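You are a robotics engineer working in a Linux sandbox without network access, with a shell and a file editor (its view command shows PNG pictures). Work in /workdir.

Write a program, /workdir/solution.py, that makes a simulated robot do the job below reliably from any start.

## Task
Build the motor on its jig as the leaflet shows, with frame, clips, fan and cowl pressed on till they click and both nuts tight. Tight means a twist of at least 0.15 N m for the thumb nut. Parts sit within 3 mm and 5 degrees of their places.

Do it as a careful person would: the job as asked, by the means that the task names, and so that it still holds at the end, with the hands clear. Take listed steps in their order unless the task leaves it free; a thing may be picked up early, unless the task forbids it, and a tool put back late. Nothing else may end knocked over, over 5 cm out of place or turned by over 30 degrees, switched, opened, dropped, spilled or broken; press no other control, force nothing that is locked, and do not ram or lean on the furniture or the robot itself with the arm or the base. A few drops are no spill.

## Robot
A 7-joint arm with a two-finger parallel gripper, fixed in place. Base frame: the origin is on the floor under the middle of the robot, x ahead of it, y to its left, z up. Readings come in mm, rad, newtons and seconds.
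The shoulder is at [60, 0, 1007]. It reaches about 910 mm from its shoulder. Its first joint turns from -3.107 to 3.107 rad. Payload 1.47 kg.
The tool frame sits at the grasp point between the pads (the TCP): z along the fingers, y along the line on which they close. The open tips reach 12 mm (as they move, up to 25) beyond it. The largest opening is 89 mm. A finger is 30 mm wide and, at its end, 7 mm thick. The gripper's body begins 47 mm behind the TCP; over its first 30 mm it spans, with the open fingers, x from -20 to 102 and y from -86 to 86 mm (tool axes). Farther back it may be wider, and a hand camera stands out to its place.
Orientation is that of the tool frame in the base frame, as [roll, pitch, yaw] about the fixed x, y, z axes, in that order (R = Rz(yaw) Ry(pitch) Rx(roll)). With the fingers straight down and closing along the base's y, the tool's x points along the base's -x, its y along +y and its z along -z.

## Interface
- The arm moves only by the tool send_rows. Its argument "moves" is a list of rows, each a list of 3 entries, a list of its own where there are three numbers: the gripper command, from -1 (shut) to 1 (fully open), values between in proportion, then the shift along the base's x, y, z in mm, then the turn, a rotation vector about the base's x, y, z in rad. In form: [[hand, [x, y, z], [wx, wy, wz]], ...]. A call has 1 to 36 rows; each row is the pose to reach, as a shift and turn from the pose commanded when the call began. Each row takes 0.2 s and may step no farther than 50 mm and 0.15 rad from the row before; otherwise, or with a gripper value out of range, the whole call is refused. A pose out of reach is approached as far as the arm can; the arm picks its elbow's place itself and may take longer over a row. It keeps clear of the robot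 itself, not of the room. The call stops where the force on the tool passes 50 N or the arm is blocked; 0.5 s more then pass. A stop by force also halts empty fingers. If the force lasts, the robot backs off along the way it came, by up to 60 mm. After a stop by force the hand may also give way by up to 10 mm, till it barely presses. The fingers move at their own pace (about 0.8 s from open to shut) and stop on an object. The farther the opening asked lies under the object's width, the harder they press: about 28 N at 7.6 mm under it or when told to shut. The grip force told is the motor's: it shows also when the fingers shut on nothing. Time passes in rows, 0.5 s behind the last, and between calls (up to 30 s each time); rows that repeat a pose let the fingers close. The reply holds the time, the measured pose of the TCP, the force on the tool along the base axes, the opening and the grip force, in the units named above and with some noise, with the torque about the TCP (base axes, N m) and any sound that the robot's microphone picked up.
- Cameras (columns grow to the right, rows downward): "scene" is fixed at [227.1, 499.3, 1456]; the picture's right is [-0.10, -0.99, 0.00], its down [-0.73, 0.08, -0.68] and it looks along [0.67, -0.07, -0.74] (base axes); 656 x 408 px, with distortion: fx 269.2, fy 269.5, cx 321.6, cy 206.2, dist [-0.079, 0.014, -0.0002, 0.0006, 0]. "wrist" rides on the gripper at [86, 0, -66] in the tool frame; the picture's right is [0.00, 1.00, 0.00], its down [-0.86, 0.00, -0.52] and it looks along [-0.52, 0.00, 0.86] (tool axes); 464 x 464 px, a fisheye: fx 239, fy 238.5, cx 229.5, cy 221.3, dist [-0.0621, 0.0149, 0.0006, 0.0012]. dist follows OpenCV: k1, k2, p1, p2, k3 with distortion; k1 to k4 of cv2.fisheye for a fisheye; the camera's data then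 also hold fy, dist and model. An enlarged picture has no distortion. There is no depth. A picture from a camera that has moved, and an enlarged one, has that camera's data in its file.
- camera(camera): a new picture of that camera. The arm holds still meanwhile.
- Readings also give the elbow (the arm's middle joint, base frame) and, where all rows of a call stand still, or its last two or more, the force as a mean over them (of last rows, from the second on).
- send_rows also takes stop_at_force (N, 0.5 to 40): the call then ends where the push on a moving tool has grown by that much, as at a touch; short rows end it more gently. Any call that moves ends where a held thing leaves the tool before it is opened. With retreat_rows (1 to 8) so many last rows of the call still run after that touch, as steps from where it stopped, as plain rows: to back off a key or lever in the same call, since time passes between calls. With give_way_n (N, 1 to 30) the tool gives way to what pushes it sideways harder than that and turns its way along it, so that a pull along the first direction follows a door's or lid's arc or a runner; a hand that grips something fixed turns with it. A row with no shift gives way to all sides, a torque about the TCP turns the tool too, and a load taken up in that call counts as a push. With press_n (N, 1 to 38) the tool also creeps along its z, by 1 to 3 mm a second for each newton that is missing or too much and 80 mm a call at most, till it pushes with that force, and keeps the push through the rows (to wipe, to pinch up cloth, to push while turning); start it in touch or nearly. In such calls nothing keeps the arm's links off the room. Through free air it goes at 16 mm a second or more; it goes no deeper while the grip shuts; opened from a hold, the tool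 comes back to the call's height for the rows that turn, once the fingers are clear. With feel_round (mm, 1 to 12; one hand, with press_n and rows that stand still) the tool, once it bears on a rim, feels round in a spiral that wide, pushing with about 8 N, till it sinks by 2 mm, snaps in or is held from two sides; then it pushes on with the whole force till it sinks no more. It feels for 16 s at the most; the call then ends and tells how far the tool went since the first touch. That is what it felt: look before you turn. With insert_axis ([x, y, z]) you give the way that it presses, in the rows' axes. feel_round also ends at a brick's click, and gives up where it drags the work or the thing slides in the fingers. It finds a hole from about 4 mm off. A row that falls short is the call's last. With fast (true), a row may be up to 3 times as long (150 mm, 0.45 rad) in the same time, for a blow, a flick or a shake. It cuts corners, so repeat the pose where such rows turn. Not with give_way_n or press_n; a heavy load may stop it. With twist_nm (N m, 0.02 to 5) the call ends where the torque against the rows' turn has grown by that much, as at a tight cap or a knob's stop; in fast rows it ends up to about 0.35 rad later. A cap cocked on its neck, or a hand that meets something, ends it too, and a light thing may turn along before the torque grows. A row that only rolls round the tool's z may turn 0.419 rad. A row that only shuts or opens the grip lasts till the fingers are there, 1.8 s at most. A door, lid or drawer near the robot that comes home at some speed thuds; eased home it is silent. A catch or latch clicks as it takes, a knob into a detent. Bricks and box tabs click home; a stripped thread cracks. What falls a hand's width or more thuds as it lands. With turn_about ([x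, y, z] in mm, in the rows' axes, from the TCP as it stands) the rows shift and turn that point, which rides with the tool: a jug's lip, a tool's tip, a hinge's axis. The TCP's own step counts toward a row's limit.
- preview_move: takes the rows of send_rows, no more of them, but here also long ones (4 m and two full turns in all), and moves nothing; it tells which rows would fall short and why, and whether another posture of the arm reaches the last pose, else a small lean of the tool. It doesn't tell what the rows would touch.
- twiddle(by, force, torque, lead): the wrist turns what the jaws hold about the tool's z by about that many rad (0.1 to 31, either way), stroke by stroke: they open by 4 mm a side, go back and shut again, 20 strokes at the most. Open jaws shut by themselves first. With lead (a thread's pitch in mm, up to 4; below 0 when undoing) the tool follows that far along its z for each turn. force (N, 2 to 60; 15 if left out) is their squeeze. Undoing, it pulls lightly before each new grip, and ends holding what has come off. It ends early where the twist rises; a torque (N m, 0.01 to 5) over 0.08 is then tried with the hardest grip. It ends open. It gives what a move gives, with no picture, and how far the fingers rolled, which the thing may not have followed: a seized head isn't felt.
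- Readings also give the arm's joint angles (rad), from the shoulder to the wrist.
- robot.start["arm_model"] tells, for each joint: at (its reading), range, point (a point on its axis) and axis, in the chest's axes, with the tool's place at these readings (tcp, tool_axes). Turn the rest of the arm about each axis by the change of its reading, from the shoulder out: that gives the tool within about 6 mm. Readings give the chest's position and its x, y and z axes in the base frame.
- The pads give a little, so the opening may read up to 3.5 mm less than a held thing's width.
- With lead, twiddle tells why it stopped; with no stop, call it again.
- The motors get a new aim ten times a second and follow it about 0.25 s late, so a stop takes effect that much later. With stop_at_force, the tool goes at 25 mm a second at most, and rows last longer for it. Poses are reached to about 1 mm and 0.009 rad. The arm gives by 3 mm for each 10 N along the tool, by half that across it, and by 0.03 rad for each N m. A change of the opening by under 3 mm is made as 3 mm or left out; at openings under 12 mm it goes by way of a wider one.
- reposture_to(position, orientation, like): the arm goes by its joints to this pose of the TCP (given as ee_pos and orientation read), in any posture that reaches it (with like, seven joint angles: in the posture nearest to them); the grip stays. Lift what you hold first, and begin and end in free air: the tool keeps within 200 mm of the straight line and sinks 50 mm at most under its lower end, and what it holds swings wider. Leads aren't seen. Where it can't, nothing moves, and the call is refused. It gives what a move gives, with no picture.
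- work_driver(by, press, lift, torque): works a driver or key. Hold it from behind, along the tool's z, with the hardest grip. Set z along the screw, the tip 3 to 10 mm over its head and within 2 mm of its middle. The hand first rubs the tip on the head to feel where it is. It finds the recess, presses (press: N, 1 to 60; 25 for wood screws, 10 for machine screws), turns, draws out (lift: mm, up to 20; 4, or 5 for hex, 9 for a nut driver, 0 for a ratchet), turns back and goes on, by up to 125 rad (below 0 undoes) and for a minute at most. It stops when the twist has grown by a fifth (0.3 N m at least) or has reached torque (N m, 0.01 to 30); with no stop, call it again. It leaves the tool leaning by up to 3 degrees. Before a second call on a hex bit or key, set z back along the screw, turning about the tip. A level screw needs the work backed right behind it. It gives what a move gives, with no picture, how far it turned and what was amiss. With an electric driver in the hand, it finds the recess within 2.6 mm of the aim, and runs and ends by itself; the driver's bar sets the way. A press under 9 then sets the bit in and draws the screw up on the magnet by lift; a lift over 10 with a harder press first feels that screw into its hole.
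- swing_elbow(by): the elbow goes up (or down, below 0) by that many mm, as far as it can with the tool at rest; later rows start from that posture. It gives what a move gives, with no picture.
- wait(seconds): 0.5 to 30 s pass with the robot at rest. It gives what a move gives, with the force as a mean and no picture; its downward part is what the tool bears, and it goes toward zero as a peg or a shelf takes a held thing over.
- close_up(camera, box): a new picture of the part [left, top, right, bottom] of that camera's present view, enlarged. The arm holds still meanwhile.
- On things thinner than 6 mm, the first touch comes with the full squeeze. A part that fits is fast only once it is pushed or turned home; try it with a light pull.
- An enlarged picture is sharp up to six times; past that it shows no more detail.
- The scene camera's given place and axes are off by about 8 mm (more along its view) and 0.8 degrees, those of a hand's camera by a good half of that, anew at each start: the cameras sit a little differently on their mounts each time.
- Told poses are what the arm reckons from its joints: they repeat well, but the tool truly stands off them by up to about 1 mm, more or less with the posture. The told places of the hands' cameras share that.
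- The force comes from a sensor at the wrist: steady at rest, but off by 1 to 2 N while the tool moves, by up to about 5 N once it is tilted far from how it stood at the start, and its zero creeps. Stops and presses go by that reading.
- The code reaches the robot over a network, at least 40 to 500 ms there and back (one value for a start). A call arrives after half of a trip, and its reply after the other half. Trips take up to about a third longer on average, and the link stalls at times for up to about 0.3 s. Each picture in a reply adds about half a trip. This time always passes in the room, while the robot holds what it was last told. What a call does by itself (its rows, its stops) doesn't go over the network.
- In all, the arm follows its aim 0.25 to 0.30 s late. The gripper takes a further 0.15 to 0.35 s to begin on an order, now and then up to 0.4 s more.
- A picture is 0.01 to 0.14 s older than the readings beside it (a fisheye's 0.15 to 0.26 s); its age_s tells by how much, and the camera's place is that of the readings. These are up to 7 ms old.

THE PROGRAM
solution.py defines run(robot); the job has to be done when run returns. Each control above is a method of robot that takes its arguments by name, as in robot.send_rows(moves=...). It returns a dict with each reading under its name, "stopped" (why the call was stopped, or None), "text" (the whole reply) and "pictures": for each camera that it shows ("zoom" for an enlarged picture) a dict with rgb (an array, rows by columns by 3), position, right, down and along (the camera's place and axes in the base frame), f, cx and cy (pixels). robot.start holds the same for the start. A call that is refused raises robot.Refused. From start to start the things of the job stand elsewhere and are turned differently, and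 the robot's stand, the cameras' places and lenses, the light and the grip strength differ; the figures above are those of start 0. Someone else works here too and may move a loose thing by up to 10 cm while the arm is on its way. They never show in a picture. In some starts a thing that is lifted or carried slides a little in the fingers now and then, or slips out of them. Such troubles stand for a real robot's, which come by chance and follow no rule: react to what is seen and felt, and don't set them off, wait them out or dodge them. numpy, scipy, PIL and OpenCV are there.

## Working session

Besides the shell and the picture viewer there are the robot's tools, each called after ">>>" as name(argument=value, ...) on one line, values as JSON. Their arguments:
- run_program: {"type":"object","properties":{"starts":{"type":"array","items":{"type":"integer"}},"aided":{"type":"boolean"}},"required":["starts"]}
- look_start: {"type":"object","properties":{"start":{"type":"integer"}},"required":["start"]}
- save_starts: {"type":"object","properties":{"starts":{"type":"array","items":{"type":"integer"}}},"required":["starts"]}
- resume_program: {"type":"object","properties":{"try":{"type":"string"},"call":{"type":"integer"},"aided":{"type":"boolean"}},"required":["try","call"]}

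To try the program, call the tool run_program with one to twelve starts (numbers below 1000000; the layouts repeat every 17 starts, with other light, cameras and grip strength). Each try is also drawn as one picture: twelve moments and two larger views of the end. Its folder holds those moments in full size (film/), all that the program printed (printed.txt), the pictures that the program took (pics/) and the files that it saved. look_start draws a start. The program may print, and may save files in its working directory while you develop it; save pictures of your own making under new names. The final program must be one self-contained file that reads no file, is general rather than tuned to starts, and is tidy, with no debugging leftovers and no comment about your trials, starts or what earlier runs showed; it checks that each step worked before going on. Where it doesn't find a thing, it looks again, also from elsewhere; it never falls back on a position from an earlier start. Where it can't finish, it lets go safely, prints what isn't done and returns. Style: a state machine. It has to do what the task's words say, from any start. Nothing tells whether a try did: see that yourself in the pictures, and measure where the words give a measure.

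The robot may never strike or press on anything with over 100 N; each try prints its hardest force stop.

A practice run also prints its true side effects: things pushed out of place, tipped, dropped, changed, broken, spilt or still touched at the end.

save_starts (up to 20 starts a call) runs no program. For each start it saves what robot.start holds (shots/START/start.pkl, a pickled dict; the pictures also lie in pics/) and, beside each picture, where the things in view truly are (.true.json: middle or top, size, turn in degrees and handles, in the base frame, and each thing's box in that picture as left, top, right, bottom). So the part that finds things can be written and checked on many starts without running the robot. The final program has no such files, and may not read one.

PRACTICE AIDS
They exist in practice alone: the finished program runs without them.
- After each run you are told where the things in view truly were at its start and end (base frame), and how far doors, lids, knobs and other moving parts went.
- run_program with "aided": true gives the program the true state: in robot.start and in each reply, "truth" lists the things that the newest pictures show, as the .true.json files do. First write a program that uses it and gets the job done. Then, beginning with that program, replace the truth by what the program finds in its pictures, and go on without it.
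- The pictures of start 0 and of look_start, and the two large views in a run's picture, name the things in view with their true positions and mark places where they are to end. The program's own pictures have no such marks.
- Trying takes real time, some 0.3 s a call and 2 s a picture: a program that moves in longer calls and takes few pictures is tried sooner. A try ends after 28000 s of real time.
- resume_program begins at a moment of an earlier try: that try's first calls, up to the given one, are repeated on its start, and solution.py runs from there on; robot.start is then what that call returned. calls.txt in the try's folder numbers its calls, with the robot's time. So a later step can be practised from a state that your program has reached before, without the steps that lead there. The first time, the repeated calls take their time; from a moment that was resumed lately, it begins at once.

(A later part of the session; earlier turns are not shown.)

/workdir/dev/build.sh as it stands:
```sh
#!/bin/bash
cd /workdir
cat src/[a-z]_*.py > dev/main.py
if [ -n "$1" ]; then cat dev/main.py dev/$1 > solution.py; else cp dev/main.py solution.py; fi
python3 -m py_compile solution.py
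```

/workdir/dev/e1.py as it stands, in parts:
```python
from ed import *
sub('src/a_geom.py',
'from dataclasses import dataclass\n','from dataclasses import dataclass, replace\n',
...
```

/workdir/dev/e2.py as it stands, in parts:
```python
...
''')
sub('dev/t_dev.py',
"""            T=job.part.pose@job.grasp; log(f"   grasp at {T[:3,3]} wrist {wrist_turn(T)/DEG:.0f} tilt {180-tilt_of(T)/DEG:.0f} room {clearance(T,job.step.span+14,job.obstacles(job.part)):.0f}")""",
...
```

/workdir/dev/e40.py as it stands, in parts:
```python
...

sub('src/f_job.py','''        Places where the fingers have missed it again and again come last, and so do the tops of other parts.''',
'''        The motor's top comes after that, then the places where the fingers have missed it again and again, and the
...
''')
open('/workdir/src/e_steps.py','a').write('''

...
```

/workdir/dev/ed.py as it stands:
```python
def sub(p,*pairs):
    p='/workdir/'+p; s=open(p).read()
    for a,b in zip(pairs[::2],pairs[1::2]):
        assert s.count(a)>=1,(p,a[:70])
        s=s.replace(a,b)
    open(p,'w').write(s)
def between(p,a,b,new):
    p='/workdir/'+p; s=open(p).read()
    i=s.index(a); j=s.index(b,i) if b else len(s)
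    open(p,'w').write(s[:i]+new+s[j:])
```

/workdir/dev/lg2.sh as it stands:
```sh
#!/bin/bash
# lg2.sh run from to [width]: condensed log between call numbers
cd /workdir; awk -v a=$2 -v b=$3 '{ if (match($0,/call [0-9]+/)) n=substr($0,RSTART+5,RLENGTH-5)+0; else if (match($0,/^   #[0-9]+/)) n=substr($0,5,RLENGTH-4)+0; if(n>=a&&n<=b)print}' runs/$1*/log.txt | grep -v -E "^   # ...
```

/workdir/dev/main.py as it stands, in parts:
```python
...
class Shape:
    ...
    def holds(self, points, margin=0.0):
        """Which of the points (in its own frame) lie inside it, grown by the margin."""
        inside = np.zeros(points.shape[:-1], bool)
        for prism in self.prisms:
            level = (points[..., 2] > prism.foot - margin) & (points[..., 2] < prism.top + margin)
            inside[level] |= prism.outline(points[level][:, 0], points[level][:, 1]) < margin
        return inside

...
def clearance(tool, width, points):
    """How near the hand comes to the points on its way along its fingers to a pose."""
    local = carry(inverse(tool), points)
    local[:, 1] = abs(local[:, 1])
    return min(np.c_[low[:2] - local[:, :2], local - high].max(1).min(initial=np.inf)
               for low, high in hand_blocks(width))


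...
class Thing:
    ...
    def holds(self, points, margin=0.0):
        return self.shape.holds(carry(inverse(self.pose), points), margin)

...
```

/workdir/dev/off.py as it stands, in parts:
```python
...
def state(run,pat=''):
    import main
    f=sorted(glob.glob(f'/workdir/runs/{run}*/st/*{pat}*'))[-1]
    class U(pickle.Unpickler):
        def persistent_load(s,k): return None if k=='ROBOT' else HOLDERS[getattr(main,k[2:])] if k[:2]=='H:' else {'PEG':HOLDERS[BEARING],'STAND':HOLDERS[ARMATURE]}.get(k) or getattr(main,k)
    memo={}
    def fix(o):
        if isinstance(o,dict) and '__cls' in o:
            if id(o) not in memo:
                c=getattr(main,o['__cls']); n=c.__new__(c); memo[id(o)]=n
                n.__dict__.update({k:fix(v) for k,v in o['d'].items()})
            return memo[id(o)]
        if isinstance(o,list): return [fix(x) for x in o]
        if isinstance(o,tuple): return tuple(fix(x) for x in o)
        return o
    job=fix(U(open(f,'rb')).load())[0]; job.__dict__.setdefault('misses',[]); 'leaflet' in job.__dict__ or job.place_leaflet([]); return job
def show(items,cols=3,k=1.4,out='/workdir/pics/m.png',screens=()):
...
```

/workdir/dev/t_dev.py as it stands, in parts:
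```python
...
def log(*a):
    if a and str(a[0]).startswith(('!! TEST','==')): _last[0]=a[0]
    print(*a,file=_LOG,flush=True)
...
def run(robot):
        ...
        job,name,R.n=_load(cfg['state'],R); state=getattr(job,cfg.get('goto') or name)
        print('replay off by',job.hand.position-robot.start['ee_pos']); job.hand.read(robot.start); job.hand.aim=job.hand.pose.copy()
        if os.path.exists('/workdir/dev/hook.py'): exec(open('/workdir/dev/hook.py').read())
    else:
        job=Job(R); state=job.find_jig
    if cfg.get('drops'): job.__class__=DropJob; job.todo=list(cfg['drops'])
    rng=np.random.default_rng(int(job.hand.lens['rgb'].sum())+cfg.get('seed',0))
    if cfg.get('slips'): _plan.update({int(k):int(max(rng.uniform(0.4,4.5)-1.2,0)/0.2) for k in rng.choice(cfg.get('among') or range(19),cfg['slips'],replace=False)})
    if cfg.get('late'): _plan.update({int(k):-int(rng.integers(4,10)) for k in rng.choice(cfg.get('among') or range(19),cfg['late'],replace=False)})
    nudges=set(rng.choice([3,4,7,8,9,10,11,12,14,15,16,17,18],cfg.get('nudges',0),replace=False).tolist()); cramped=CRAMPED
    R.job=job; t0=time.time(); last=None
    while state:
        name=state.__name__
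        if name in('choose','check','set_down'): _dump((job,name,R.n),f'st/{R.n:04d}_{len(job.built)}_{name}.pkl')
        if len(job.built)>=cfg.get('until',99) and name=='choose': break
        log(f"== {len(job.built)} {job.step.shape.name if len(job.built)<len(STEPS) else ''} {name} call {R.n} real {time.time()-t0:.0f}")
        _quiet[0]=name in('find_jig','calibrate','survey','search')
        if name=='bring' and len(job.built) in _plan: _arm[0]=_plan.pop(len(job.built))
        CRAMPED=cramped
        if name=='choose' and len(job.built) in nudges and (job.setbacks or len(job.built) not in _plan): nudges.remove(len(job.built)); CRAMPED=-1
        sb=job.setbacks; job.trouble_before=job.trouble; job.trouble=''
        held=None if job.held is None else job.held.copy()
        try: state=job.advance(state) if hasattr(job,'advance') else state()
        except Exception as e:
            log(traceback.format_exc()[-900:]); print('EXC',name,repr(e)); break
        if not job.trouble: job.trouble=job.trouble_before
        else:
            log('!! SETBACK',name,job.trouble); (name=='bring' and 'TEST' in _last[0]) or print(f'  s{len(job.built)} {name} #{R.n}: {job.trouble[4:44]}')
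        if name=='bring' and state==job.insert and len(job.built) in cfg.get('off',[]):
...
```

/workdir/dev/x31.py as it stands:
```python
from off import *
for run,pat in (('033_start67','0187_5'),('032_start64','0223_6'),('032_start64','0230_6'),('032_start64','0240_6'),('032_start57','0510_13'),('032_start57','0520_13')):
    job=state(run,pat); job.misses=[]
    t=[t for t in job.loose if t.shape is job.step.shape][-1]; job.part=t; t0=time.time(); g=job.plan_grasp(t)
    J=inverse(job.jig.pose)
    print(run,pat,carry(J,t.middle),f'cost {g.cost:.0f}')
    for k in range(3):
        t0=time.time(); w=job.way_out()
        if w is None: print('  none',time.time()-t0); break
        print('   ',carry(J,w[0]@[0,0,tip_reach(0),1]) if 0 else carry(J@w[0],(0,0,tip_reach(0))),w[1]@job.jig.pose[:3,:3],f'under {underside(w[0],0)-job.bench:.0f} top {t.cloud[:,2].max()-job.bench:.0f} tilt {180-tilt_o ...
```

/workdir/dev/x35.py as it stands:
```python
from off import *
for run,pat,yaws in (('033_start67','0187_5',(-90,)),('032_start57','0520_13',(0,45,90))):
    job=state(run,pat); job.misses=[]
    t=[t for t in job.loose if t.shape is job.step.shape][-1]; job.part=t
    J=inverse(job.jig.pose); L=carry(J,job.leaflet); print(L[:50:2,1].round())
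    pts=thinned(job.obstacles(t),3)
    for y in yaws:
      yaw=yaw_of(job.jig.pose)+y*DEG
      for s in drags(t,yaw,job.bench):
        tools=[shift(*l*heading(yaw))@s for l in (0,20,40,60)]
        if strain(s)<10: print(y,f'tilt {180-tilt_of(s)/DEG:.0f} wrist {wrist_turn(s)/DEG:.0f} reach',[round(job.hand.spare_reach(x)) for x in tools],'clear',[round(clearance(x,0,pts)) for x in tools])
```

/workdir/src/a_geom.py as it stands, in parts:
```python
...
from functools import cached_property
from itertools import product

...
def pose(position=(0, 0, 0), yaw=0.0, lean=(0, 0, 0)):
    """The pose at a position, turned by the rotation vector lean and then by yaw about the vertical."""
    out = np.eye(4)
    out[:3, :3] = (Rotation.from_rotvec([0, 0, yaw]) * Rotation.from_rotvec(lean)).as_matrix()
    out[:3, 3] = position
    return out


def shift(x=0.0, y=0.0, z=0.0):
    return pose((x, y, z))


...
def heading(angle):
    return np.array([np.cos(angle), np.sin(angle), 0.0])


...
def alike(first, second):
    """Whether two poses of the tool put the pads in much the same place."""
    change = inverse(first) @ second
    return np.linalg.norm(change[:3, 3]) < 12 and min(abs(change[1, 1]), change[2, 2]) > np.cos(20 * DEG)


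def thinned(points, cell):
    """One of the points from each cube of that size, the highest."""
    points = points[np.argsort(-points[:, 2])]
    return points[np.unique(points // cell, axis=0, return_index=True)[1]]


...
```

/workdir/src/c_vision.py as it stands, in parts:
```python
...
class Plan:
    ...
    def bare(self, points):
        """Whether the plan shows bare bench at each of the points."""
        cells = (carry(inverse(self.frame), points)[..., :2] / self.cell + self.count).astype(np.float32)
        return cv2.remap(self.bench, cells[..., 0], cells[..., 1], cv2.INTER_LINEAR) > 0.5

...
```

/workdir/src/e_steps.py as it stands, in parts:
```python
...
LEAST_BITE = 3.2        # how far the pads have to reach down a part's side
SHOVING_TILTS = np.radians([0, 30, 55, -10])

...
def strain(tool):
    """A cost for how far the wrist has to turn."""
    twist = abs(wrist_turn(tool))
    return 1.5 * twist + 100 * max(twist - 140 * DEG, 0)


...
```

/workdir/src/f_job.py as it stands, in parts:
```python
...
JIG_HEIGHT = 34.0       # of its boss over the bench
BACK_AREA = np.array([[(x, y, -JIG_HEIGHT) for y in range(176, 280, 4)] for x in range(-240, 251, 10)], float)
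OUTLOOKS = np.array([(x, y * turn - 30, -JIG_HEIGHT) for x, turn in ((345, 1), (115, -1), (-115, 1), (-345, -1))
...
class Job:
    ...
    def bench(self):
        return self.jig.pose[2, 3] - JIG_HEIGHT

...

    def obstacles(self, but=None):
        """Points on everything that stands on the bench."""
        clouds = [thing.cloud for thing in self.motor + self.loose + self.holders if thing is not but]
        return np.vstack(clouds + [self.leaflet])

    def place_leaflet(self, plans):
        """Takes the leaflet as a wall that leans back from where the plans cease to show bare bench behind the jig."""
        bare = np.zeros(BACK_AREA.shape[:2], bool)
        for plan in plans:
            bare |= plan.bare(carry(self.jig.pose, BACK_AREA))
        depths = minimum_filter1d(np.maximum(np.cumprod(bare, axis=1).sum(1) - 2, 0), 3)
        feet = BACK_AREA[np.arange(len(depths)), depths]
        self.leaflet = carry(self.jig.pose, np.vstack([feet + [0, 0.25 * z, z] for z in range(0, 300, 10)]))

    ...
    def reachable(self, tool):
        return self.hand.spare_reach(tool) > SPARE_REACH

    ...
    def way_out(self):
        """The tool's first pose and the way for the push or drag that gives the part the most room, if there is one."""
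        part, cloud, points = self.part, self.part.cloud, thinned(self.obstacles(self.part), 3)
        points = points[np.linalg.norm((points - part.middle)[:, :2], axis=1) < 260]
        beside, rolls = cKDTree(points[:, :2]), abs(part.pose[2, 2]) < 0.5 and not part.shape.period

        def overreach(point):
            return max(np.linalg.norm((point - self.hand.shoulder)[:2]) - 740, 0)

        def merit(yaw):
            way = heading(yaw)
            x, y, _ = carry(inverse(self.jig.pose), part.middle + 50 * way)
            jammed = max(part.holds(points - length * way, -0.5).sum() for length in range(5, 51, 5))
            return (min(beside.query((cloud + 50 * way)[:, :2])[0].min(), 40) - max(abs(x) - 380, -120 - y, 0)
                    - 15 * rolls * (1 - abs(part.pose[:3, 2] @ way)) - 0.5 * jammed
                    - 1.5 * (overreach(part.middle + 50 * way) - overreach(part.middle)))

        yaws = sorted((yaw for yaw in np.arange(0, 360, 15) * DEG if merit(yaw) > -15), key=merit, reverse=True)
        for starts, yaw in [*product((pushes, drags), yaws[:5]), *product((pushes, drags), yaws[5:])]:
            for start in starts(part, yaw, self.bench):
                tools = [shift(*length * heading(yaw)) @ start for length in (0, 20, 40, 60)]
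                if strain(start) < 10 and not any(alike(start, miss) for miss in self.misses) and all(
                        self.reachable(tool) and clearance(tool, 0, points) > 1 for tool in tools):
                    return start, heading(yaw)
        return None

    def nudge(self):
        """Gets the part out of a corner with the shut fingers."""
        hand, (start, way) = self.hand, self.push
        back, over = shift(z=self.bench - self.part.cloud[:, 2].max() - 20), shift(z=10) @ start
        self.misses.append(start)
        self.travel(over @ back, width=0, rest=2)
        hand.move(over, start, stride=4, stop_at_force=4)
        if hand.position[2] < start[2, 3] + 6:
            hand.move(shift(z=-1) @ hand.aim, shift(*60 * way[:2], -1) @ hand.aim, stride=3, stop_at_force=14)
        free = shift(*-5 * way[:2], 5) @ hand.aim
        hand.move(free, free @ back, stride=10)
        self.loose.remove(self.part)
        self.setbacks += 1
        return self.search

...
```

View /workdir/pics/m.png

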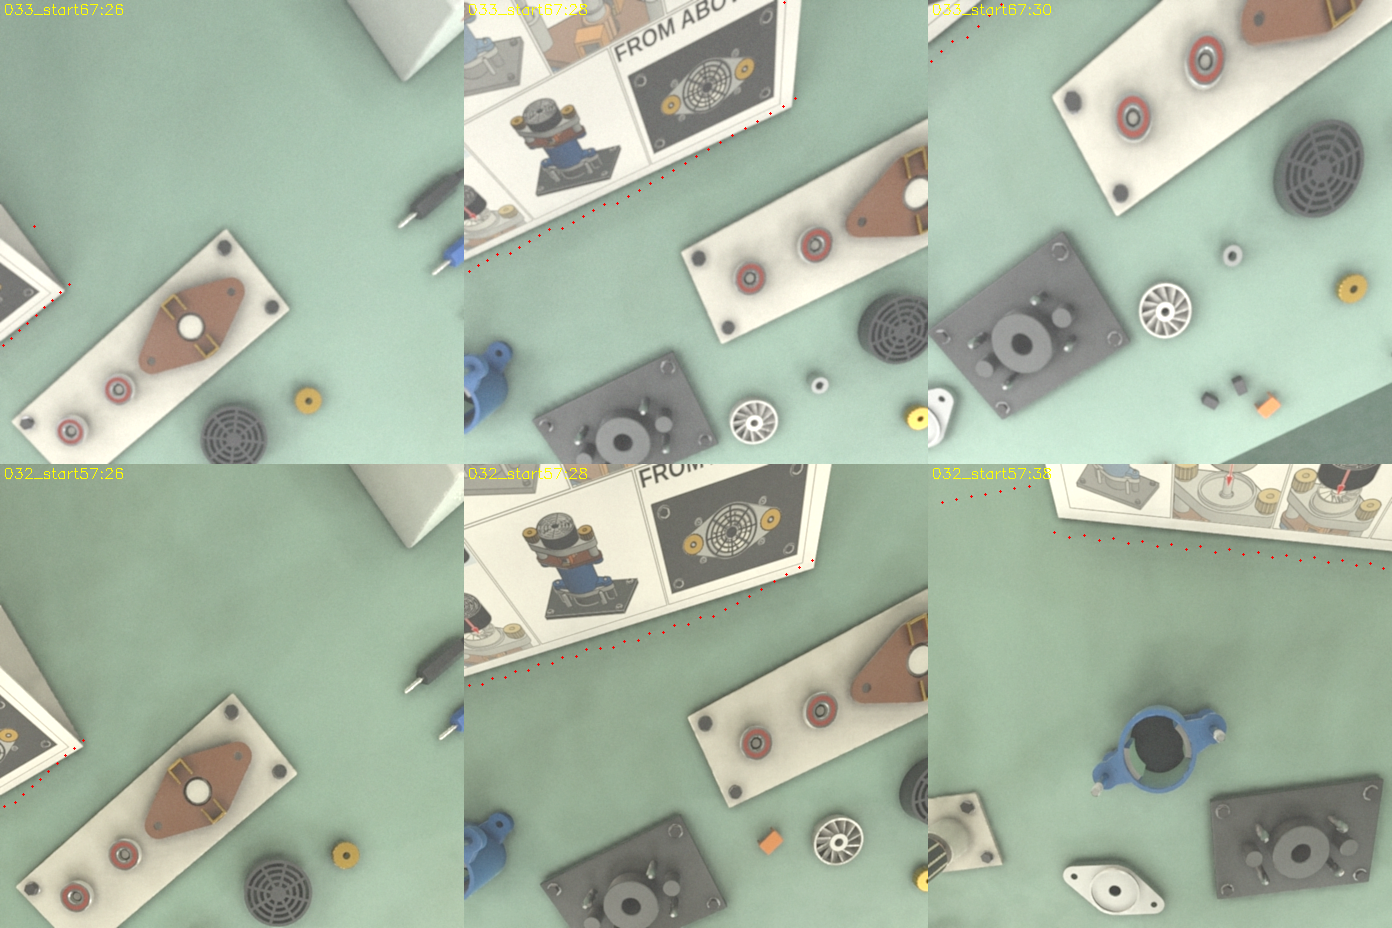

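```bash
cd /workdir/dev; PYTHONPATH=. python3 - <<'E'
from ed import *
sub('src/f_job.py','''        part, cloud, points = self.part, self.part.cloud, thinned(self.obstacles(self.part), 3)
''','''        part, cloud, points = self.part, self.part.cloud, thinned(self.obstacles(self.part, margin=0), 3)
''','''    def obstacles(self, but=None):
        """Points on everything that stands on the bench."""
        clouds = [thing.cloud for thing in self.motor + self.loose + self.holders if thing is not but]
        return np.vstack(clouds + [self.leaflet])
''','''    def obstacles(self, but=None, margin=8.0):
        """Points on everything that stands on the bench, with a margin in front of the leaflet."""
        clouds = [thing.cloud for thing in self.motor + self.loose + self.holders if thing is not but]
        return np.vstack(clouds + [self.leaflet - margin * self.jig.pose[:3, 1]])
''','''np.maximum(np.cumprod(bare, axis=1).sum(1) - 2, 0), 3)''','''np.cumprod(bare[:, :-1], axis=1).sum(1), 3)''',
'for y in range(176, 280, 4)]','for y in range(184, 288, 4)]',
'''                tools = [shift(*length * heading(yaw)) @ start for length in (0, 20, 40, 60)]
                if strain(start) < 10 and not any(alike(start, miss) for miss in self.misses) and all(
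                        self.reachable(tool) and clearance(tool, 0, points) > 1 for tool in tools):
                    return start, heading(yaw)
        return None
''','''                if strain(start) < 10 and not any(alike(start, miss) for miss in self.misses):
                    tools = list(takewhile(free, (shift(*length * heading(yaw)) @ start for length in (0, 20, 40, 60))))
                    if len(tools) > (1 if starts is drags else 2):
                        return start, (tools[-1] - start)[:3, 3]
        return None
''','''        yaws = sorted((yaw for yaw''','''        def free(tool):
            return self.reachable(tool) and clearance(tool, 0, points) > 1

        yaws = sorted((yaw for yaw''',
'shift(*60 * way[:2], -1)','shift(*way[:2], -1)','shift(*-5 * way[:2], 5)','shift(*-way[:2] / 12, 5)')
sub('src/e_steps.py','np.radians([0, 30, 55, -10])','np.radians([0, 30, 55, -10, -17])')
sub('src/a_geom.py','from itertools import product','from itertools import product, takewhile')
sub('dev/off.py',"'leaflet' in job.__dict__ or job.place_leaflet([]);","'leaflet' in job.__dict__ or job.place_leaflet([]); job.leaflet=job.leaflet+8*job.jig.pose[:3,1]*(run<'034');")
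E
cd ..; dev/build.sh t_dev.py; grep -n -A9 "def place_leaflet" src/f_job.py; cd dev; python3 x31.py
```

```text
76:    def place_leaflet(self, plans):
77-        """Takes the leaflet as a wall that leans back from where the plans cease to show bare bench behind the jig."""
78-        bare = np.zeros(BACK_AREA.shape[:2], bool)
79-        for plan in plans:
80-            bare |= plan.bare(carry(self.jig.pose, BACK_AREA))
81-        depths = minimum_filter1d(np.cumprod(bare[:, :-1], axis=1).sum(1), 3)
82-        feet = BACK_AREA[np.arange(len(depths)), depths]
83-        self.leaflet = carry(self.jig.pose, np.vstack([feet + [0, 0.25 * z, z] for z in range(0, 300, 10)]))
84-
85-    def ferry(self, *targets, doubt=0.0):
033_start67 0187_5 [-149.58  210.41  -16.68] cost inf
    [-242.54  235.14  -18.02] [ 38.66 -10.28   0.  ] under 3 top 35 tilt 55 wrist -19 6s
    [-242.54  235.14   -6.02] [ 38.66 -10.28   0.  ] under 15 top 35 tilt 55 wrist -19 7s
  none 7.984705209732056
032_start64 0223_6 [298.03 100.11 -13.87] cost inf
    [306.69  87.86   7.79] [-42.43 -42.42   0.  ] under 34 top 37 tilt 30 wrist -7 3s
    [303.58  84.76  12.58] [-42.43 -42.42   0.  ] under 34 top 37 tilt 55 wrist -7 3s
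    [299.97  91.74   7.79] [-15.53 -57.95   0.  ] under 34 top 37 tilt 30 wrist 23 3s
032_start64 0230_6 [298.08  99.95 -13.29] cost inf
    [303.57  89.66   7.78] [-30.   -51.96   0.  ] under 34 top 37 tilt 30 wrist 8 3s
    [301.37  85.86  12.57] [-30.   -51.96   0.  ] under 34 top 37 tilt 55 wrist 8 3s
    [309.05  84.17   7.78] [-51.96 -30.     0.  ] under 34 top 37 tilt 30 wrist -22 3s
032_start64 0240_6 [296.95 139.55 -25.56] cost inf
    [348.98 103.07 -10.02] [-42.42  42.43   0.  ] under 11 top 20 tilt 55 wrist -6 1s
    [295.87 123.87  -4.84] [-60.   0.   0.] under 16 top 20 tilt 55 wrist 37 2s
    [302.69 115.56  -4.84] [-5.18 19.32  0.  ] under 16 top 20 tilt 55 wrist -39 2s
032_start57 0510_13 [ 19.71  66.04 -26.  ] cost 110
  none 9.664009809494019
032_start57 0520_13 [ 19.88  66.06 -26.  ] cost inf
  none 9.031709671020508
```

```bash
cd /workdir/dev; PYTHONPATH=. python3 - <<'E'
from ed import *
sub('src/f_job.py','''        """Points on everything that stands on the bench, with a margin in front of the leaflet."""
''','''        """Points on everything that stands on the bench, with a margin in front of the leaflet.

        A part that lies in the leaflet's place has pushed it back.
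        """
        while but and margin > -40 and but.holds(self.leaflet - margin * self.jig.pose[:3, 1], 2).any():
            margin -= 4
''')
sub('dev/x35.py','job.obstacles(t)','job.obstacles(t,0)',"if strain(s)<10:","if strain(s)<10 and job.reachable(s) and clearance(s,0,pts)>-9:","(0,45,90)","(0,45,90,135,180)")
E
cd ..; dev/build.sh t_dev.py; cd dev; python3 x35.py; python3 x31.py | head -4
```

```text
[280. 280. 228. 208. 204. 204. 200. 200. 200. 196. 196. 196. 192. 192. 188. 188. 188. 184. 184. 184. 184. 184. 184. 184. 184.]
-90 tilt 30 wrist 3 reach [63, 82, 102, 122] clear [-9, 2, 15, 27]
-90 tilt 55 wrist 3 reach [116, 135, 155, 174] clear [9, 22, 29, 23]
[280. 280. 280. 280. 252. 248. 244. 240. 236. 232. 228. 224. 220. 216. 212. 208. 204. 200. 196. 192. 188. 184. 184. 184. 184.]
0 tilt 10 wrist 20 reach [36, 29, 22, 14] clear [-7, -7, -4, -3]
45 tilt 10 wrist -26 reach [38, 20, 2, -17] clear [-8, -3, 7, 8]
90 tilt 10 wrist 20 reach [37, 18, -1, -20] clear [-8, 0, 16, 3]
135 tilt 10 wrist -26 reach [37, 29, 20, 11] clear [-7, -7, -7, 5]
180 tilt 10 wrist 20 reach [34, 41, 46, 51] clear [-7, -7, -7, -7]
033_start67 0187_5 [-149.58  210.41  -16.68] cost inf
    [-154.69  219.12    9.87] [ 30.09 -51.91   0.  ] under 31 top 35 tilt 55 wrist -58 3s
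    [-163.89  223.31    9.87] [ 10.42 -38.62   0.  ] under 31 top 35 tilt 55 wrist 18 3s
    [-155.84  222.26    9.87] [-29.91 -52.01   0.  ] under 31 top 35 tilt 55 wrist -28 3s
```

```bash
cd /workdir/dev; PYTHONPATH=. python3 - <<'E'
from ed import *
sub('dev/t_dev.py',"rng.choice(cfg.get('among') or range(19),cfg['late']","rng.choice(cfg.get('late_among') or range(19),cfg['late']",
"    R.job=job;","    nudges|=set(cfg.get('nudge_at',[]))\n    if cfg.get('drag'): globals()['pushes']=lambda *a:[]\n    R.job=job;",
"        sb=job.setbacks;","        if name=='pick' and len(job.built) in cfg.get('skew',[]): cfg['skew'].remove(len(job.built)); job.part.pose=job.part.pose@shift(x=rng.choice([-1.6,1.6])); log('   TEST skew')\n        sb=job.setbacks;")
E
echo '{"until":99,"late":3,"late_among":[7,8,9,10,11,12,13,15,16,17,17,18],"slips":1,"among":[5],"nudge_at":[5],"nudges":1,"drag":true,"skew":[3],"seed":8}' > cfg.json; cd ..; dev/build.sh t_dev.py
```

```text
(no output)
```

>>> run_program(starts=[73,74,75,76,77,78])

```text
start 73: the program ran to its end; ended at 4478 s after 1708 calls; force stops 0; side effects: mo nut1 on the floor; picture: runs/034_start73/film.png
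truly, at the start (base frame, mm): drive end shield middle [337.0, 320.0, 752.0], turned -36.0 degrees; small ball bearing middle [765.0, 197.0, 762.0], turned -45.0 degrees; small ball bearing middle [804.0, 158.0, 762.0], turned -45.0 degrees; curved magnet middle [253.0, 429.0, 767.0], turned -28.0 degrees; curved magnet middle [396.0, 421.0, 767.0], turned 131.0 degrees; small armature middle [400.0, 520.0, 821.0], turned -45.0 degrees; brush plate middle [861.0, 101.0, 764.0], turned -45.0 degrees; small carbon brush middle [653.0, 110.0, 747.0], turned -28.0 degrees; spacer sleeve middle [695.0, 115.0, 750.0], turned -43.0 degrees; small carbon brush middle [569.0, 54.0, 747.0], turned -13.0 degrees; spacer sleeve middle [829.0, -35.0, 750.0], turned -81.0 degrees; fan end shield middle [460.0, 348.0, 748.0], turned -39.0 degrees; motor frame middle [526.0, 434.0, 795.0], turned -59.0 degrees; brush clip middle [634.0, 144.0, 748.0], turned -54.0 degrees; thumb nut middle [693.0, 1.0, 747.0], turned -57.0 degrees; brush clip middle [679.0, 179.0, 748.0], turned -69.0 degrees
truly, at the end (base frame, mm): drive end shield middle [394.0, 319.0, 769.0], turned -150.0 degrees; small armature middle [374.0, 355.0, 768.0], turned 30.0 degrees; brush plate middle [363.0, 374.0, 769.0], turned -150.0 degrees; spacer sleeve middle [391.0, 403.0, 786.0], turned -150.0 degrees; small carbon brush middle [352.0, 377.0, 784.0], turned -146.0 degrees; spacer sleeve middle [324.0, 363.0, 752.0], turned 30.0 degrees; fan end shield middle [348.0, 399.0, 769.0], turned 30.0 degrees; motor frame middle [368.0, 365.0, 769.0], turned 30.0 degrees; thumb nut middle [309.0, 389.0, 751.0], turned 30.0 degrees; brush clip middle [351.0, 378.0, 788.0], turned -150.0 degrees; cooling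 fan middle [558.0, 123.0, 747.0], turned -78.0 degrees; fan cowl middle [751.0, 52.0, 752.0], turned -75.0 degrees
test drop step 5 armature call 165 row 12/33
  nudge 174
  step 5 done after 3 setbacks
test drop step 11 sleeve call 332 row 17/26
  step 11 done after 1 setbacks
  step 12 done after 1 setbacks
  nudge 419
  step 14 done after 1 setbacks
test drop step 15 thumb nut call 456 row 31/38
  s15 insert #550: thumb nut does not go in
  s15 insert #561: thumb nut does not go in
  s15 insert #572: thumb nut does not go in
  s15 insert #582: thumb nut does not go in
  s15 pick #595: fingers met something on their way to th
  s15 pick #605: fingers met something on their way to th
  s15 pick #615: fingers met something on their way to th
  s15 pick #688: fingers met something on their way to th
  step 15 done after 9 setbacks
  s16 approach #798: thumb nut is not where it was
  s16 pick #873:  the fingers took for the thumb nut does
  s16 pick #947:  the fingers took for the thumb nut does
  s16 pick #1019:  the fingers took for the thumb nut does
  s16 choose #1116: humb nut is to be had
  s16 pick #1188:  the fingers took for the thumb nut does
  s16 bring #1259: thumb nut was lost or held up on the way
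  s16 set_down #1275: thumb nut was lost or held up on the way
  s16 pick #1288: fingers met something on their way to th
  s16 set_down #1304: thumb nut was lost or held up on the way
  s16 set_down #1321: thumb nut was lost or held up on the way
  s16 set_down #1455: thumb nut was lost or held up on the way
  s16 set_down #1473: thumb nut was lost or held up on the way
  s16 set_down #1584: thumb nut was lost or held up on the way
  s16 pick #1706: fingers met something on their way to th
Not done: thumb nut, fan, cowl ().
built 16 real 3832

start 74: the program ran to its end; ended at 1667 s after 636 calls; force stops 0; side effects: none; picture: runs/034_start74/film.png
truly, at the start (base frame, mm): drive end shield middle [361.0, 283.0, 752.0], turned -51.0 degrees; small ball bearing middle [765.0, 197.0, 762.0], turned -45.0 degrees; small ball bearing middle [804.0, 158.0, 762.0], turned -45.0 degrees; curved magnet middle [263.0, 474.0, 767.0], turned -46.0 degrees; curved magnet middle [280.0, 360.0, 767.0], turned 147.0 degrees; small armature middle [400.0, 520.0, 821.0], turned -45.0 degrees; brush plate middle [861.0, 101.0, 764.0], turned -45.0 degrees; small carbon brush middle [499.0, 112.0, 747.0], turned -43.0 degrees; spacer sleeve middle [620.0, -35.0, 750.0], turned -56.0 degrees; small carbon brush middle [509.0, 80.0, 747.0], turned -41.0 degrees; spacer sleeve middle [687.0, -86.0, 750.0], turned -38.0 degrees; fan end shield middle [447.0, 365.0, 748.0], turned -75.0 degrees; motor frame middle [586.0, 412.0, 795.0], turned -30.0 degrees; brush clip middle [690.0, 150.0, 748.0], turned -24.0 degrees; thumb nut middle [705.0, -10.0, 747.0], turned -27.0 degrees; brush clip middle [569.0, 66.0, 748.0], turned -65.0 degrees
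truly, at the end (base frame, mm): drive end shield middle [595.0, 254.0, 786.0], turned 134.0 degrees; brush plate middle [594.0, 254.0, 850.0], turned -46.0 degrees; fan end shield middle [595.0, 254.0, 878.0], turned 134.0 degrees; motor frame middle [595.0, 254.0, 839.0], turned -46.0 degrees; thumb nut middle [565.0, 285.0, 889.0], turned -164.0 degrees; thumb nut middle [624.0, 223.0, 889.0], turned -61.0 degrees; cooling fan middle [595.0, 254.0, 891.0], turned -100.0 degrees; fan cowl middle [595.0, 254.0, 894.0], turned -99.0 degrees; leaflet middle [853.0, 428.0, 873.0], turned -56.0 degrees
  s0 bring #51: drive end shield was lost or held up on 
  step 0 done after 1 setbacks
test drop step 5 armature call 170 row 10/33
  nudge 179
  step 5 done after 3 setbacks
test drop step 8 brush call 272 row 15/24
  step 8 done after 2 setbacks
test drop step 12 sleeve call 392 row 20/28
  step 12 done after 2 setbacks
test drop step 15 thumb nut call 476 row 24/32
  step 15 done after 1 setbacks
  step 16 done after 1 setbacks
  nudge 576
  step 17 done after 1 setbacks
The motor is built.
built 19 real 1427

start 75: the program ran to its end; ended at 1942 s after 766 calls; force stops 0; side effects: none; picture: runs/034_start75/film.png
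truly, at the start (base frame, mm): drive end shield middle [391.0, 266.0, 752.0], turned -33.0 degrees; small ball bearing middle [765.0, 197.0, 762.0], turned -45.0 degrees; small ball bearing middle [804.0, 158.0, 762.0], turned -45.0 degrees; curved magnet middle [257.0, 388.0, 767.0], turned -16.0 degrees; curved magnet middle [352.0, 459.0, 767.0], turned 134.0 degrees; small armature middle [400.0, 520.0, 821.0], turned -45.0 degrees; brush plate middle [861.0, 101.0, 764.0], turned -45.0 degrees; small carbon brush middle [502.0, 149.0, 747.0], turned -84.0 degrees; spacer sleeve middle [650.0, -18.0, 750.0], turned -62.0 degrees; small carbon brush middle [571.0, 46.0, 747.0], turned -47.0 degrees; spacer sleeve middle [666.0, -88.0, 750.0], turned -40.0 degrees; fan end shield middle [419.0, 380.0, 748.0], turned -32.0 degrees; motor frame middle [507.0, 448.0, 795.0], turned -29.0 degrees; brush clip middle [612.0, 105.0, 748.0], turned -7.0 degrees; thumb nut middle [707.0, 21.0, 747.0], turned -52.0 degrees; brush clip middle [658.0, 34.0, 748.0], turned -26.0 degrees
truly, at the end (base frame, mm): drive end shield middle [594.0, 254.0, 786.0], turned -46.0 degrees; brush plate middle [595.0, 254.0, 850.0], turned -46.0 degrees; fan end shield middle [595.0, 254.0, 878.0], turned -46.0 degrees; motor frame middle [594.0, 254.0, 839.0], turned -46.0 degrees; thumb nut middle [624.0, 224.0, 889.0], turned -126.0 degrees; thumb nut middle [565.0, 285.0, 889.0], turned -76.0 degrees; cooling fan middle [595.0, 254.0, 891.0], turned -78.0 degrees; fan cowl middle [595.0, 254.0, 894.0], turned -106.0 degrees; leaflet middle [779.0, 478.0, 873.0], turned -50.0 degrees
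  s3 insert #119: magnet does not go in
  s3 insert #147: magnet does not go in
  s3 insert #169: magnet does not go in
  step 3 done after 6 setbacks
  step 4 done after 1 setbacks
test drop step 5 armature call 236 row 0/33
  s5 bring #240: armature was lost or held up on the way
  step 5 done after 2 setbacks
test drop step 10 clip call 360 row 21/25
  step 10 done after 2 setbacks
test drop step 13 bearing call 454 row 25/32
  step 13 done after 1 setbacks
  nudge 503
  step 15 done after 1 setbacks
test drop step 17 fan call 598 row 21/28
  step 17 done after 1 setbacks
The motor is built.
built 19 real 1744

start 76: the program ran to its end; ended at 2079 s after 794 calls; force stops 0; side effects: none; picture: runs/034_start76/film.png
truly, at the start (base frame, mm): drive end shield middle [346.0, 308.0, 752.0], turned -31.0 degrees; small ball bearing middle [765.0, 197.0, 762.0], turned -45.0 degrees; small ball bearing middle [804.0, 158.0, 762.0], turned -45.0 degrees; curved magnet middle [222.0, 390.0, 767.0], turned -47.0 degrees; curved magnet middle [383.0, 431.0, 767.0], turned 116.0 degrees; small armature middle [400.0, 520.0, 821.0], turned -45.0 degrees; brush plate middle [861.0, 101.0, 764.0], turned -45.0 degrees; small carbon brush middle [525.0, 115.0, 747.0], turned -61.0 degrees; spacer sleeve middle [714.0, 64.0, 750.0], turned -37.0 degrees; small carbon brush middle [618.0, 17.0, 747.0], turned -51.0 degrees; spacer sleeve middle [755.0, -33.0, 750.0], turned -19.0 degrees; fan end shield middle [456.0, 363.0, 748.0], turned -47.0 degrees; motor frame middle [606.0, 403.0, 795.0], turned -36.0 degrees; brush clip middle [479.0, 102.0, 748.0], turned -51.0 degrees; thumb nut middle [702.0, 9.0, 747.0], turned -55.0 degrees;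 brush clip middle [570.0, 90.0, 748.0], turned -11.0 degrees
truly, at the end (base frame, mm): drive end shield middle [595.0, 254.0, 786.0], turned -46.0 degrees; brush plate middle [595.0, 254.0, 850.0], turned -46.0 degrees; spacer sleeve middle [566.0, 285.0, 860.0], turned -82.0 degrees; fan end shield middle [595.0, 254.0, 878.0], turned 134.0 degrees; motor frame middle [595.0, 254.0, 839.0], turned -46.0 degrees; thumb nut middle [625.0, 223.0, 889.0], turned -125.0 degrees; thumb nut middle [565.0, 285.0, 889.0], turned -111.0 degrees; cooling fan middle [595.0, 255.0, 891.0], turned -145.0 degrees; fan cowl middle [595.0, 254.0, 894.0], turned 165.0 degrees; leaflet middle [776.0, 512.0, 873.0], turned -43.0 degrees
test drop step 5 armature call 155 row 5/33
  s5 choose #222: rmature is to be had
  step 5 done after 5 setbacks
test drop step 8 brush call 307 row 17/22
  step 8 done after 2 setbacks
test drop step 9 clip call 357 row 19/25
  step 9 done after 1 setbacks
  step 10 done after 2 setbacks
  nudge 446
  step 11 done after 1 setbacks
test drop step 18 cowl call 637 row 31/36
  s18 choose #728: owl is to be had
  step 18 done after 6 setbacks
The motor is built.
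built 19 real 1796

start 77: the program ran to its end; ended at 1853 s after 690 calls; force stops 0; side effects: none; picture: runs/034_start77/film.png
truly, at the start (base frame, mm): drive end shield middle [400.0, 240.0, 752.0], turned -32.0 degrees; small ball bearing middle [765.0, 197.0, 762.0], turned -45.0 degrees; small ball bearing middle [804.0, 158.0, 762.0], turned -45.0 degrees; curved magnet middle [288.0, 321.0, 767.0], turned -28.0 degrees; curved magnet middle [295.0, 417.0, 767.0], turned 134.0 degrees; small armature middle [400.0, 520.0, 821.0], turned -45.0 degrees; brush plate middle [861.0, 101.0, 764.0], turned -45.0 degrees; small carbon brush middle [656.0, 117.0, 747.0], turned -54.0 degrees; spacer sleeve middle [661.0, -37.0, 750.0], turned -67.0 degrees; small carbon brush middle [591.0, -11.0, 747.0], turned -13.0 degrees; spacer sleeve middle [732.0, -97.0, 750.0], turned -51.0 degrees; fan end shield middle [477.0, 364.0, 748.0], turned -25.0 degrees; motor frame middle [607.0, 378.0, 795.0], turned -36.0 degrees; brush clip middle [577.0, 68.0, 748.0], turned -40.0 degrees; thumb nut middle [713.0, 20.0, 747.0], turned -46.0 degrees; brush clip middle [704.0, 90.0, 748.0], turned -29.0 degrees
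truly, at the end (base frame, mm): drive end shield middle [594.0, 255.0, 786.0], turned -46.0 degrees; brush plate middle [594.0, 255.0, 850.0], turned -46.0 degrees; spacer sleeve middle [624.0, 224.0, 860.0], turned -63.0 degrees; fan end shield middle [595.0, 254.0, 878.0], turned 134.0 degrees; motor frame middle [594.0, 255.0, 839.0], turned -46.0 degrees; thumb nut middle [564.0, 285.0, 889.0], turned -164.0 degrees; thumb nut middle [624.0, 224.0, 889.0], turned -54.0 degrees; cooling fan middle [594.0, 254.0, 891.0], turned -132.0 degrees; fan cowl middle [595.0, 254.0, 894.0], turned 131.0 degrees; leaflet middle [754.0, 521.0, 873.0], turned -45.0 degrees
test drop step 5 armature call 162 row 0/33
  s5 bring #166: armature was lost or held up on the way
  step 5 done after 2 setbacks
  nudge 213
  step 7 done after 1 setbacks
  s8 choose #247: fingers cannot get at the brush
  step 8 done after 1 setbacks
  s14 insert #395: fan end shield does not go in
  step 14 done after 1 setbacks
test drop step 15 thumb nut call 418 row 26/31
  step 15 done after 1 setbacks
  step 16 done after 2 setbacks
test drop step 17 fan call 608 row 19/27
  step 17 done after 1 setbacks
test drop step 18 cowl call 649 row 29/36
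  s18 recover #652: cowl does not show in the fingers
  step 18 done after 2 setbacks
The motor is built.
built 19 real 1763

start 78: the program ran to its end; ended at 1892 s after 723 calls; force stops 0; side effects: none; picture: runs/034_start78/film.png
truly, at the start (base frame, mm): drive end shield middle [357.0, 316.0, 752.0], turned -48.0 degrees; small ball bearing middle [765.0, 197.0, 762.0], turned -45.0 degrees; small ball bearing middle [804.0, 158.0, 762.0], turned -45.0 degrees; curved magnet middle [381.0, 370.0, 767.0], turned -40.0 degrees; curved magnet middle [302.0, 284.0, 767.0], turned 124.0 degrees; small armature middle [400.0, 520.0, 821.0], turned -45.0 degrees; brush plate middle [861.0, 101.0, 764.0], turned -45.0 degrees; small carbon brush middle [505.0, 114.0, 747.0], turned -33.0 degrees; spacer sleeve middle [633.0, -35.0, 750.0], turned -51.0 degrees; small carbon brush middle [652.0, 16.0, 747.0], turned -39.0 degrees; spacer sleeve middle [709.0, -65.0, 750.0], turned -25.0 degrees; fan end shield middle [461.0, 372.0, 748.0], turned -41.0 degrees; motor frame middle [547.0, 447.0, 795.0], turned -63.0 degrees; brush clip middle [533.0, 138.0, 748.0], turned -39.0 degrees; thumb nut middle [708.0, 2.0, 747.0], turned -31.0 degrees; brush clip middle [630.0, 75.0, 748.0], turned -76.0 degrees
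truly, at the end (base frame, mm): drive end shield middle [594.0, 255.0, 786.0], turned -45.0 degrees; brush plate middle [594.0, 255.0, 850.0], turned -45.0 degrees; fan end shield middle [594.0, 255.0, 878.0], turned -45.0 degrees; motor frame middle [594.0, 255.0, 839.0], turned 135.0 degrees; thumb nut middle [625.0, 225.0, 889.0], turned -83.0 degrees; thumb nut middle [564.0, 285.0, 889.0], turned -104.0 degrees; cooling fan middle [594.0, 255.0, 891.0], turned -159.0 degrees; fan cowl middle [594.0, 255.0, 894.0], turned -118.0 degrees; leaflet middle [787.0, 470.0, 873.0], turned -44.0 degrees
  step 0 done after 1 setbacks
test drop step 5 armature call 168 row 0/33
  s5 bring #172: armature was lost or held up on the way
  step 5 done after 2 setbacks
test drop step 11 sleeve call 308 row 30/35
  step 11 done after 1 setbacks
  nudge 324
  s12 bring #341: sleeve was lost or held up on the way
  step 12 done after 3 setbacks
test drop step 17 fan call 501 row 21/28
  step 17 done after 1 setbacks
test drop step 18 cowl call 655 row 24/33
  step 18 done after 1 setbacks
The motor is built.
built 19 real 1744
```

```bash
cd /workdir; dev/lg2.sh 034_start73 452 720 150 | grep -v "^ #.*reposture\|^ slip" | awk '!/identify at/ || $0 ~ /S0\.[5-9]|S1/' | grep -v "^ fit.* s0\.[0-4]" | head -120
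```

```text
 #454 8 {'stop': 6} t1090 p[ 359.7 -100.7 -6.3] F[-0.5 -1.7 -0.2] w34.6
== 15 thumb nut bring call 456 real 924
!! TEST DROP at row 31 of 38
!! SETBACK bring the thumb nut was lost or held up on the way
== 15 thumb nut search call 459 real 930
 fit 0535_7_thumbnut s0.81 n165 J[ 27.58 -12. 110.76] yaw39.8 up[16.74 -8.85]
 grasp at [693.4 0.53 767.16] wrist -0 tilt 0 room 11 cost 7 span 23.0
 fit 0537_8_thumbnut s1.00 n93 J[ 249.88 -108.68 -33.58] yaw45.0 up[0.01 0.01]
 #539 8 {'stop': 6} t1326 p[ 250.1 -109. -5.7] F[-0.3 -1.7 -0.6] w34.6
== 15 thumb nut bring call 541 real 1097
 fit 0543_9_thumbnut s0.98 n87 J[ -1.41 0.74 134.5 ] yaw-1.3 up[-0.01 0.44]
 fit 0544_0_fanendsh s0.70 n201 J[ 0.87 0.98 96.06] yaw-1.2 up[-0.07 -0.01]
== 15 thumb nut insert call 544 real 1104
 #547 4 {'stop': 5} t1343 p[ 44.6 0. 151. ] F[-0.1 -1.8 1. ] w22.4 stopped in row 3:
 #548 2 {'pres': 10, 'feel': 3, 'inse': [0, 0, -1]} t1360 p[ 43.9 1. 148.9] F[-0.7 -8. 8.1] w22.4 the tool went since the first touch: [0.3, 1.4, -1.8
 #550 5 {'stop': 5} t1363 p[ 40.6 2.1 150.8] F[-0.2 -4. 3.8] w22.4
!! SETBACK insert the thumb nut does not go in
 fit 0552_1_thumbnut s0.97 n87 J[ 40.62 2.02 123.26] yaw1.1 up[0.24 0.43]
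== 15 thumb nut bring call 552 real 1162
 fit 0554_2_thumbnut s0.97 n86 J[ -3.16 1.24 132.2 ] yaw-1.1 up[0.15 0.07]
 fit 0555_3_fanendsh s0.72 n197 J[ 0.45 1.18 96.21] yaw-1.3 up[-0.05 -0.03]
== 15 thumb nut insert call 555 real 1166
 #558 4 {'stop': 5} t1373 p[ 44.2 -0.2 149.3] F[ 0.9 -2.3 0.6] w22.4 stopped in row 3:
 #559 2 {'pres': 10, 'feel': 3, 'inse': [0, 0, -1]} t1390 p[ 44.8 -0.8 148.2] F[ 1.5 -3.1 5.8] w22.4 the tool went since the first touch: [-0.2, -1.1,
 #561 5 {'stop': 5} t1393 p[ 43.3 -1.7 149.6] F[ 0.5 -1.9 0. ] w22.4
!! SETBACK insert the thumb nut does not go in
 fit 0563_4_thumbnut s0.94 n87 J[ 43.45 -1.69 121.67] yaw0.8 up[ 1.41 -0.17]
== 15 thumb nut bring call 563 real 1219
 fit 0565_5_thumbnut s0.97 n87 J[ -1.21 1.17 134.61] yaw-1.3 up[-0.12 0.28]
 fit 0566_6_fanendsh s0.73 n193 J[ 0.49 1.38 96.18] yaw-1.3 up[-0.06 -0.03]
== 15 thumb nut insert call 566 real 1222
 #569 4 {'stop': 5} t1403 p[ 44.3 0.8 151.3] F[ 0. -1.5 1. ] w22.4 stopped in row 3:
 #570 2 {'pres': 10, 'feel': 3, 'inse': [0, 0, -1]} t1420 p[ 45.3 -0.3 147.6] F[-1.4 -5.8 7.5] w22.4 the tool went since the first touch: [-0.2, -1.4,
 #572 6 {'stop': 5} t1423 p[ 42.3 1.2 150.2] F[ 0.1 -1.5 -0.7] w22.4
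!! SETBACK insert the thumb nut does not go in
 fit 0574_7_thumbnut s0.95 n87 J[ 43.15 0.95 122.53] yaw1.7 up[0.44 0.09]
== 15 thumb nut bring call 574 real 1281
 fit 0576_8_thumbnut s0.97 n88 J[ -1.71 1.33 134.65] yaw-1.0 up[0.07 0.17]
 fit 0577_9_fanendsh s0.75 n195 J[ 0.64 1.09 96.05] yaw-1.4 up[-0.04 -0.02]
== 15 thumb nut insert call 577 real 1285
 #579 4 {'stop': 5} t1431 p[ 43.1 -1. 149.6] F[ 0.2 -1.9 0.6] w22.4 stopped in row 3:
 #580 2 {'pres': 10, 'feel': 3, 'inse': [0, 0, -1]} t1448 p[ 43.5 0.8 148.4] F[-0.7 -6. 9.6] w22.4 the tool went since the first touch: [1.3, 0.7, -0.
 #582 5 {'stop': 5} t1451 p[ 41.3 0.3 150.3] F[ 1.3 -3.3 0.5] w22.4
!! SETBACK insert the thumb nut does not go in
== 15 thumb nut put_down call 582 real 1343
 #584 10 {'stop': 3} t1460 p[119.5 0.7 6.8] F[-0.1 -2.2 -0.2] w22.4 stopped in row 8:
== 15 thumb nut search call 586 real 1352
 fit 0592_1_thumbnut s0.65 n162 J[117.64 0.72 -33.93] yaw45.7 up[ 0.32 -0.66]
 grasp at [677.29 171.94 766.78] wrist -60 tilt 0 room 6 cost 21 span 23.0
 fit 0594_2_thumbnut s0.91 n93 J[117.52 0.6 -33.74] yaw0.7 up[0.07 0.01]
 #595 8 {'stop': 6} t1490 p[117.5 0.8 5. ] F[-0.1 -1.7 -0.2] w34.6 stopped in row 6:
!! SETBACK pick the fingers met something on their way to the thumb nut
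== 15 thumb nut search call 596 real 1378
 fit 0602_4_thumbnut s0.50 n162 J[117.32 0.43 -34.18] yaw44.3 up[0.71 0.22]
 grasp at [676.86 171.96 766.78] wrist -61 tilt 0 room 6 cost 39 span 23.0
 fit 0604_5_thumbnut s0.96 n93 J[117.54 0.59 -33.74] yaw-0.7 up[0.07 0. ]
 #605 8 {'stop': 6} t1518 p[117.9 0.8 4.8] F[-0.4 -1.3 1.2] w35.3 stopped in row 6:
!! SETBACK pick the fingers met something on their way to the thumb nut
== 15 thumb nut search call 606 real 1411
 fit 0612_7_thumbnut s0.64 n162 J[117.48 0.57 -33.92] yaw42.5 up[ 0.13 -0.77]
 grasp at [681.43 171.76 767.58] wrist -18 tilt 10 room 8 cost 47 span 22.8 TURN to 0 slant 10 drop 0.0
 fit 0614_8_thumbnut s0.99 n93 J[117.15 0.34 -33.79] yaw42.5 up[0.04 0.04]
 #615 8 {'stop': 6} t1566 p[121. 4.3 1.6] F[-1. -2. 0.9] w35.3 stopped in row 7:
!! SETBACK pick the fingers met something on their way to the thumb nut
== 15 thumb nut search call 616 real 1480
 fit 0684_0_thumbnut s0.74 n161 J[117.53 0.46 -33.76] yaw43.9 up[-0.03 -0.94]
 grasp at [676.88 163.47 767.58] wrist -106 tilt 10 room 8 cost 45 span 22.8 TURN to 0 slant 10 drop 0.0
 fit 0686_1_thumbnut s1.00 n93 J[117.13 1.11 -33.82] yaw43.9 up[ 0.04 -0.05]
 #688 8 {'stop': 6} t1783 p[125.1 -5.5 1.5] F[ 0.2 -1.4 -0.1] w34.3 stopped in row 7:
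!! SETBACK pick the fingers met something on their way to the thumb nut
== 15 thumb nut search call 689 real 1721
 #690 25 t1790 p[101.2 -53. 269.3] F[ 0. -1.5 -0.9] w88.9 heard: thud, thud, thud, thud
```

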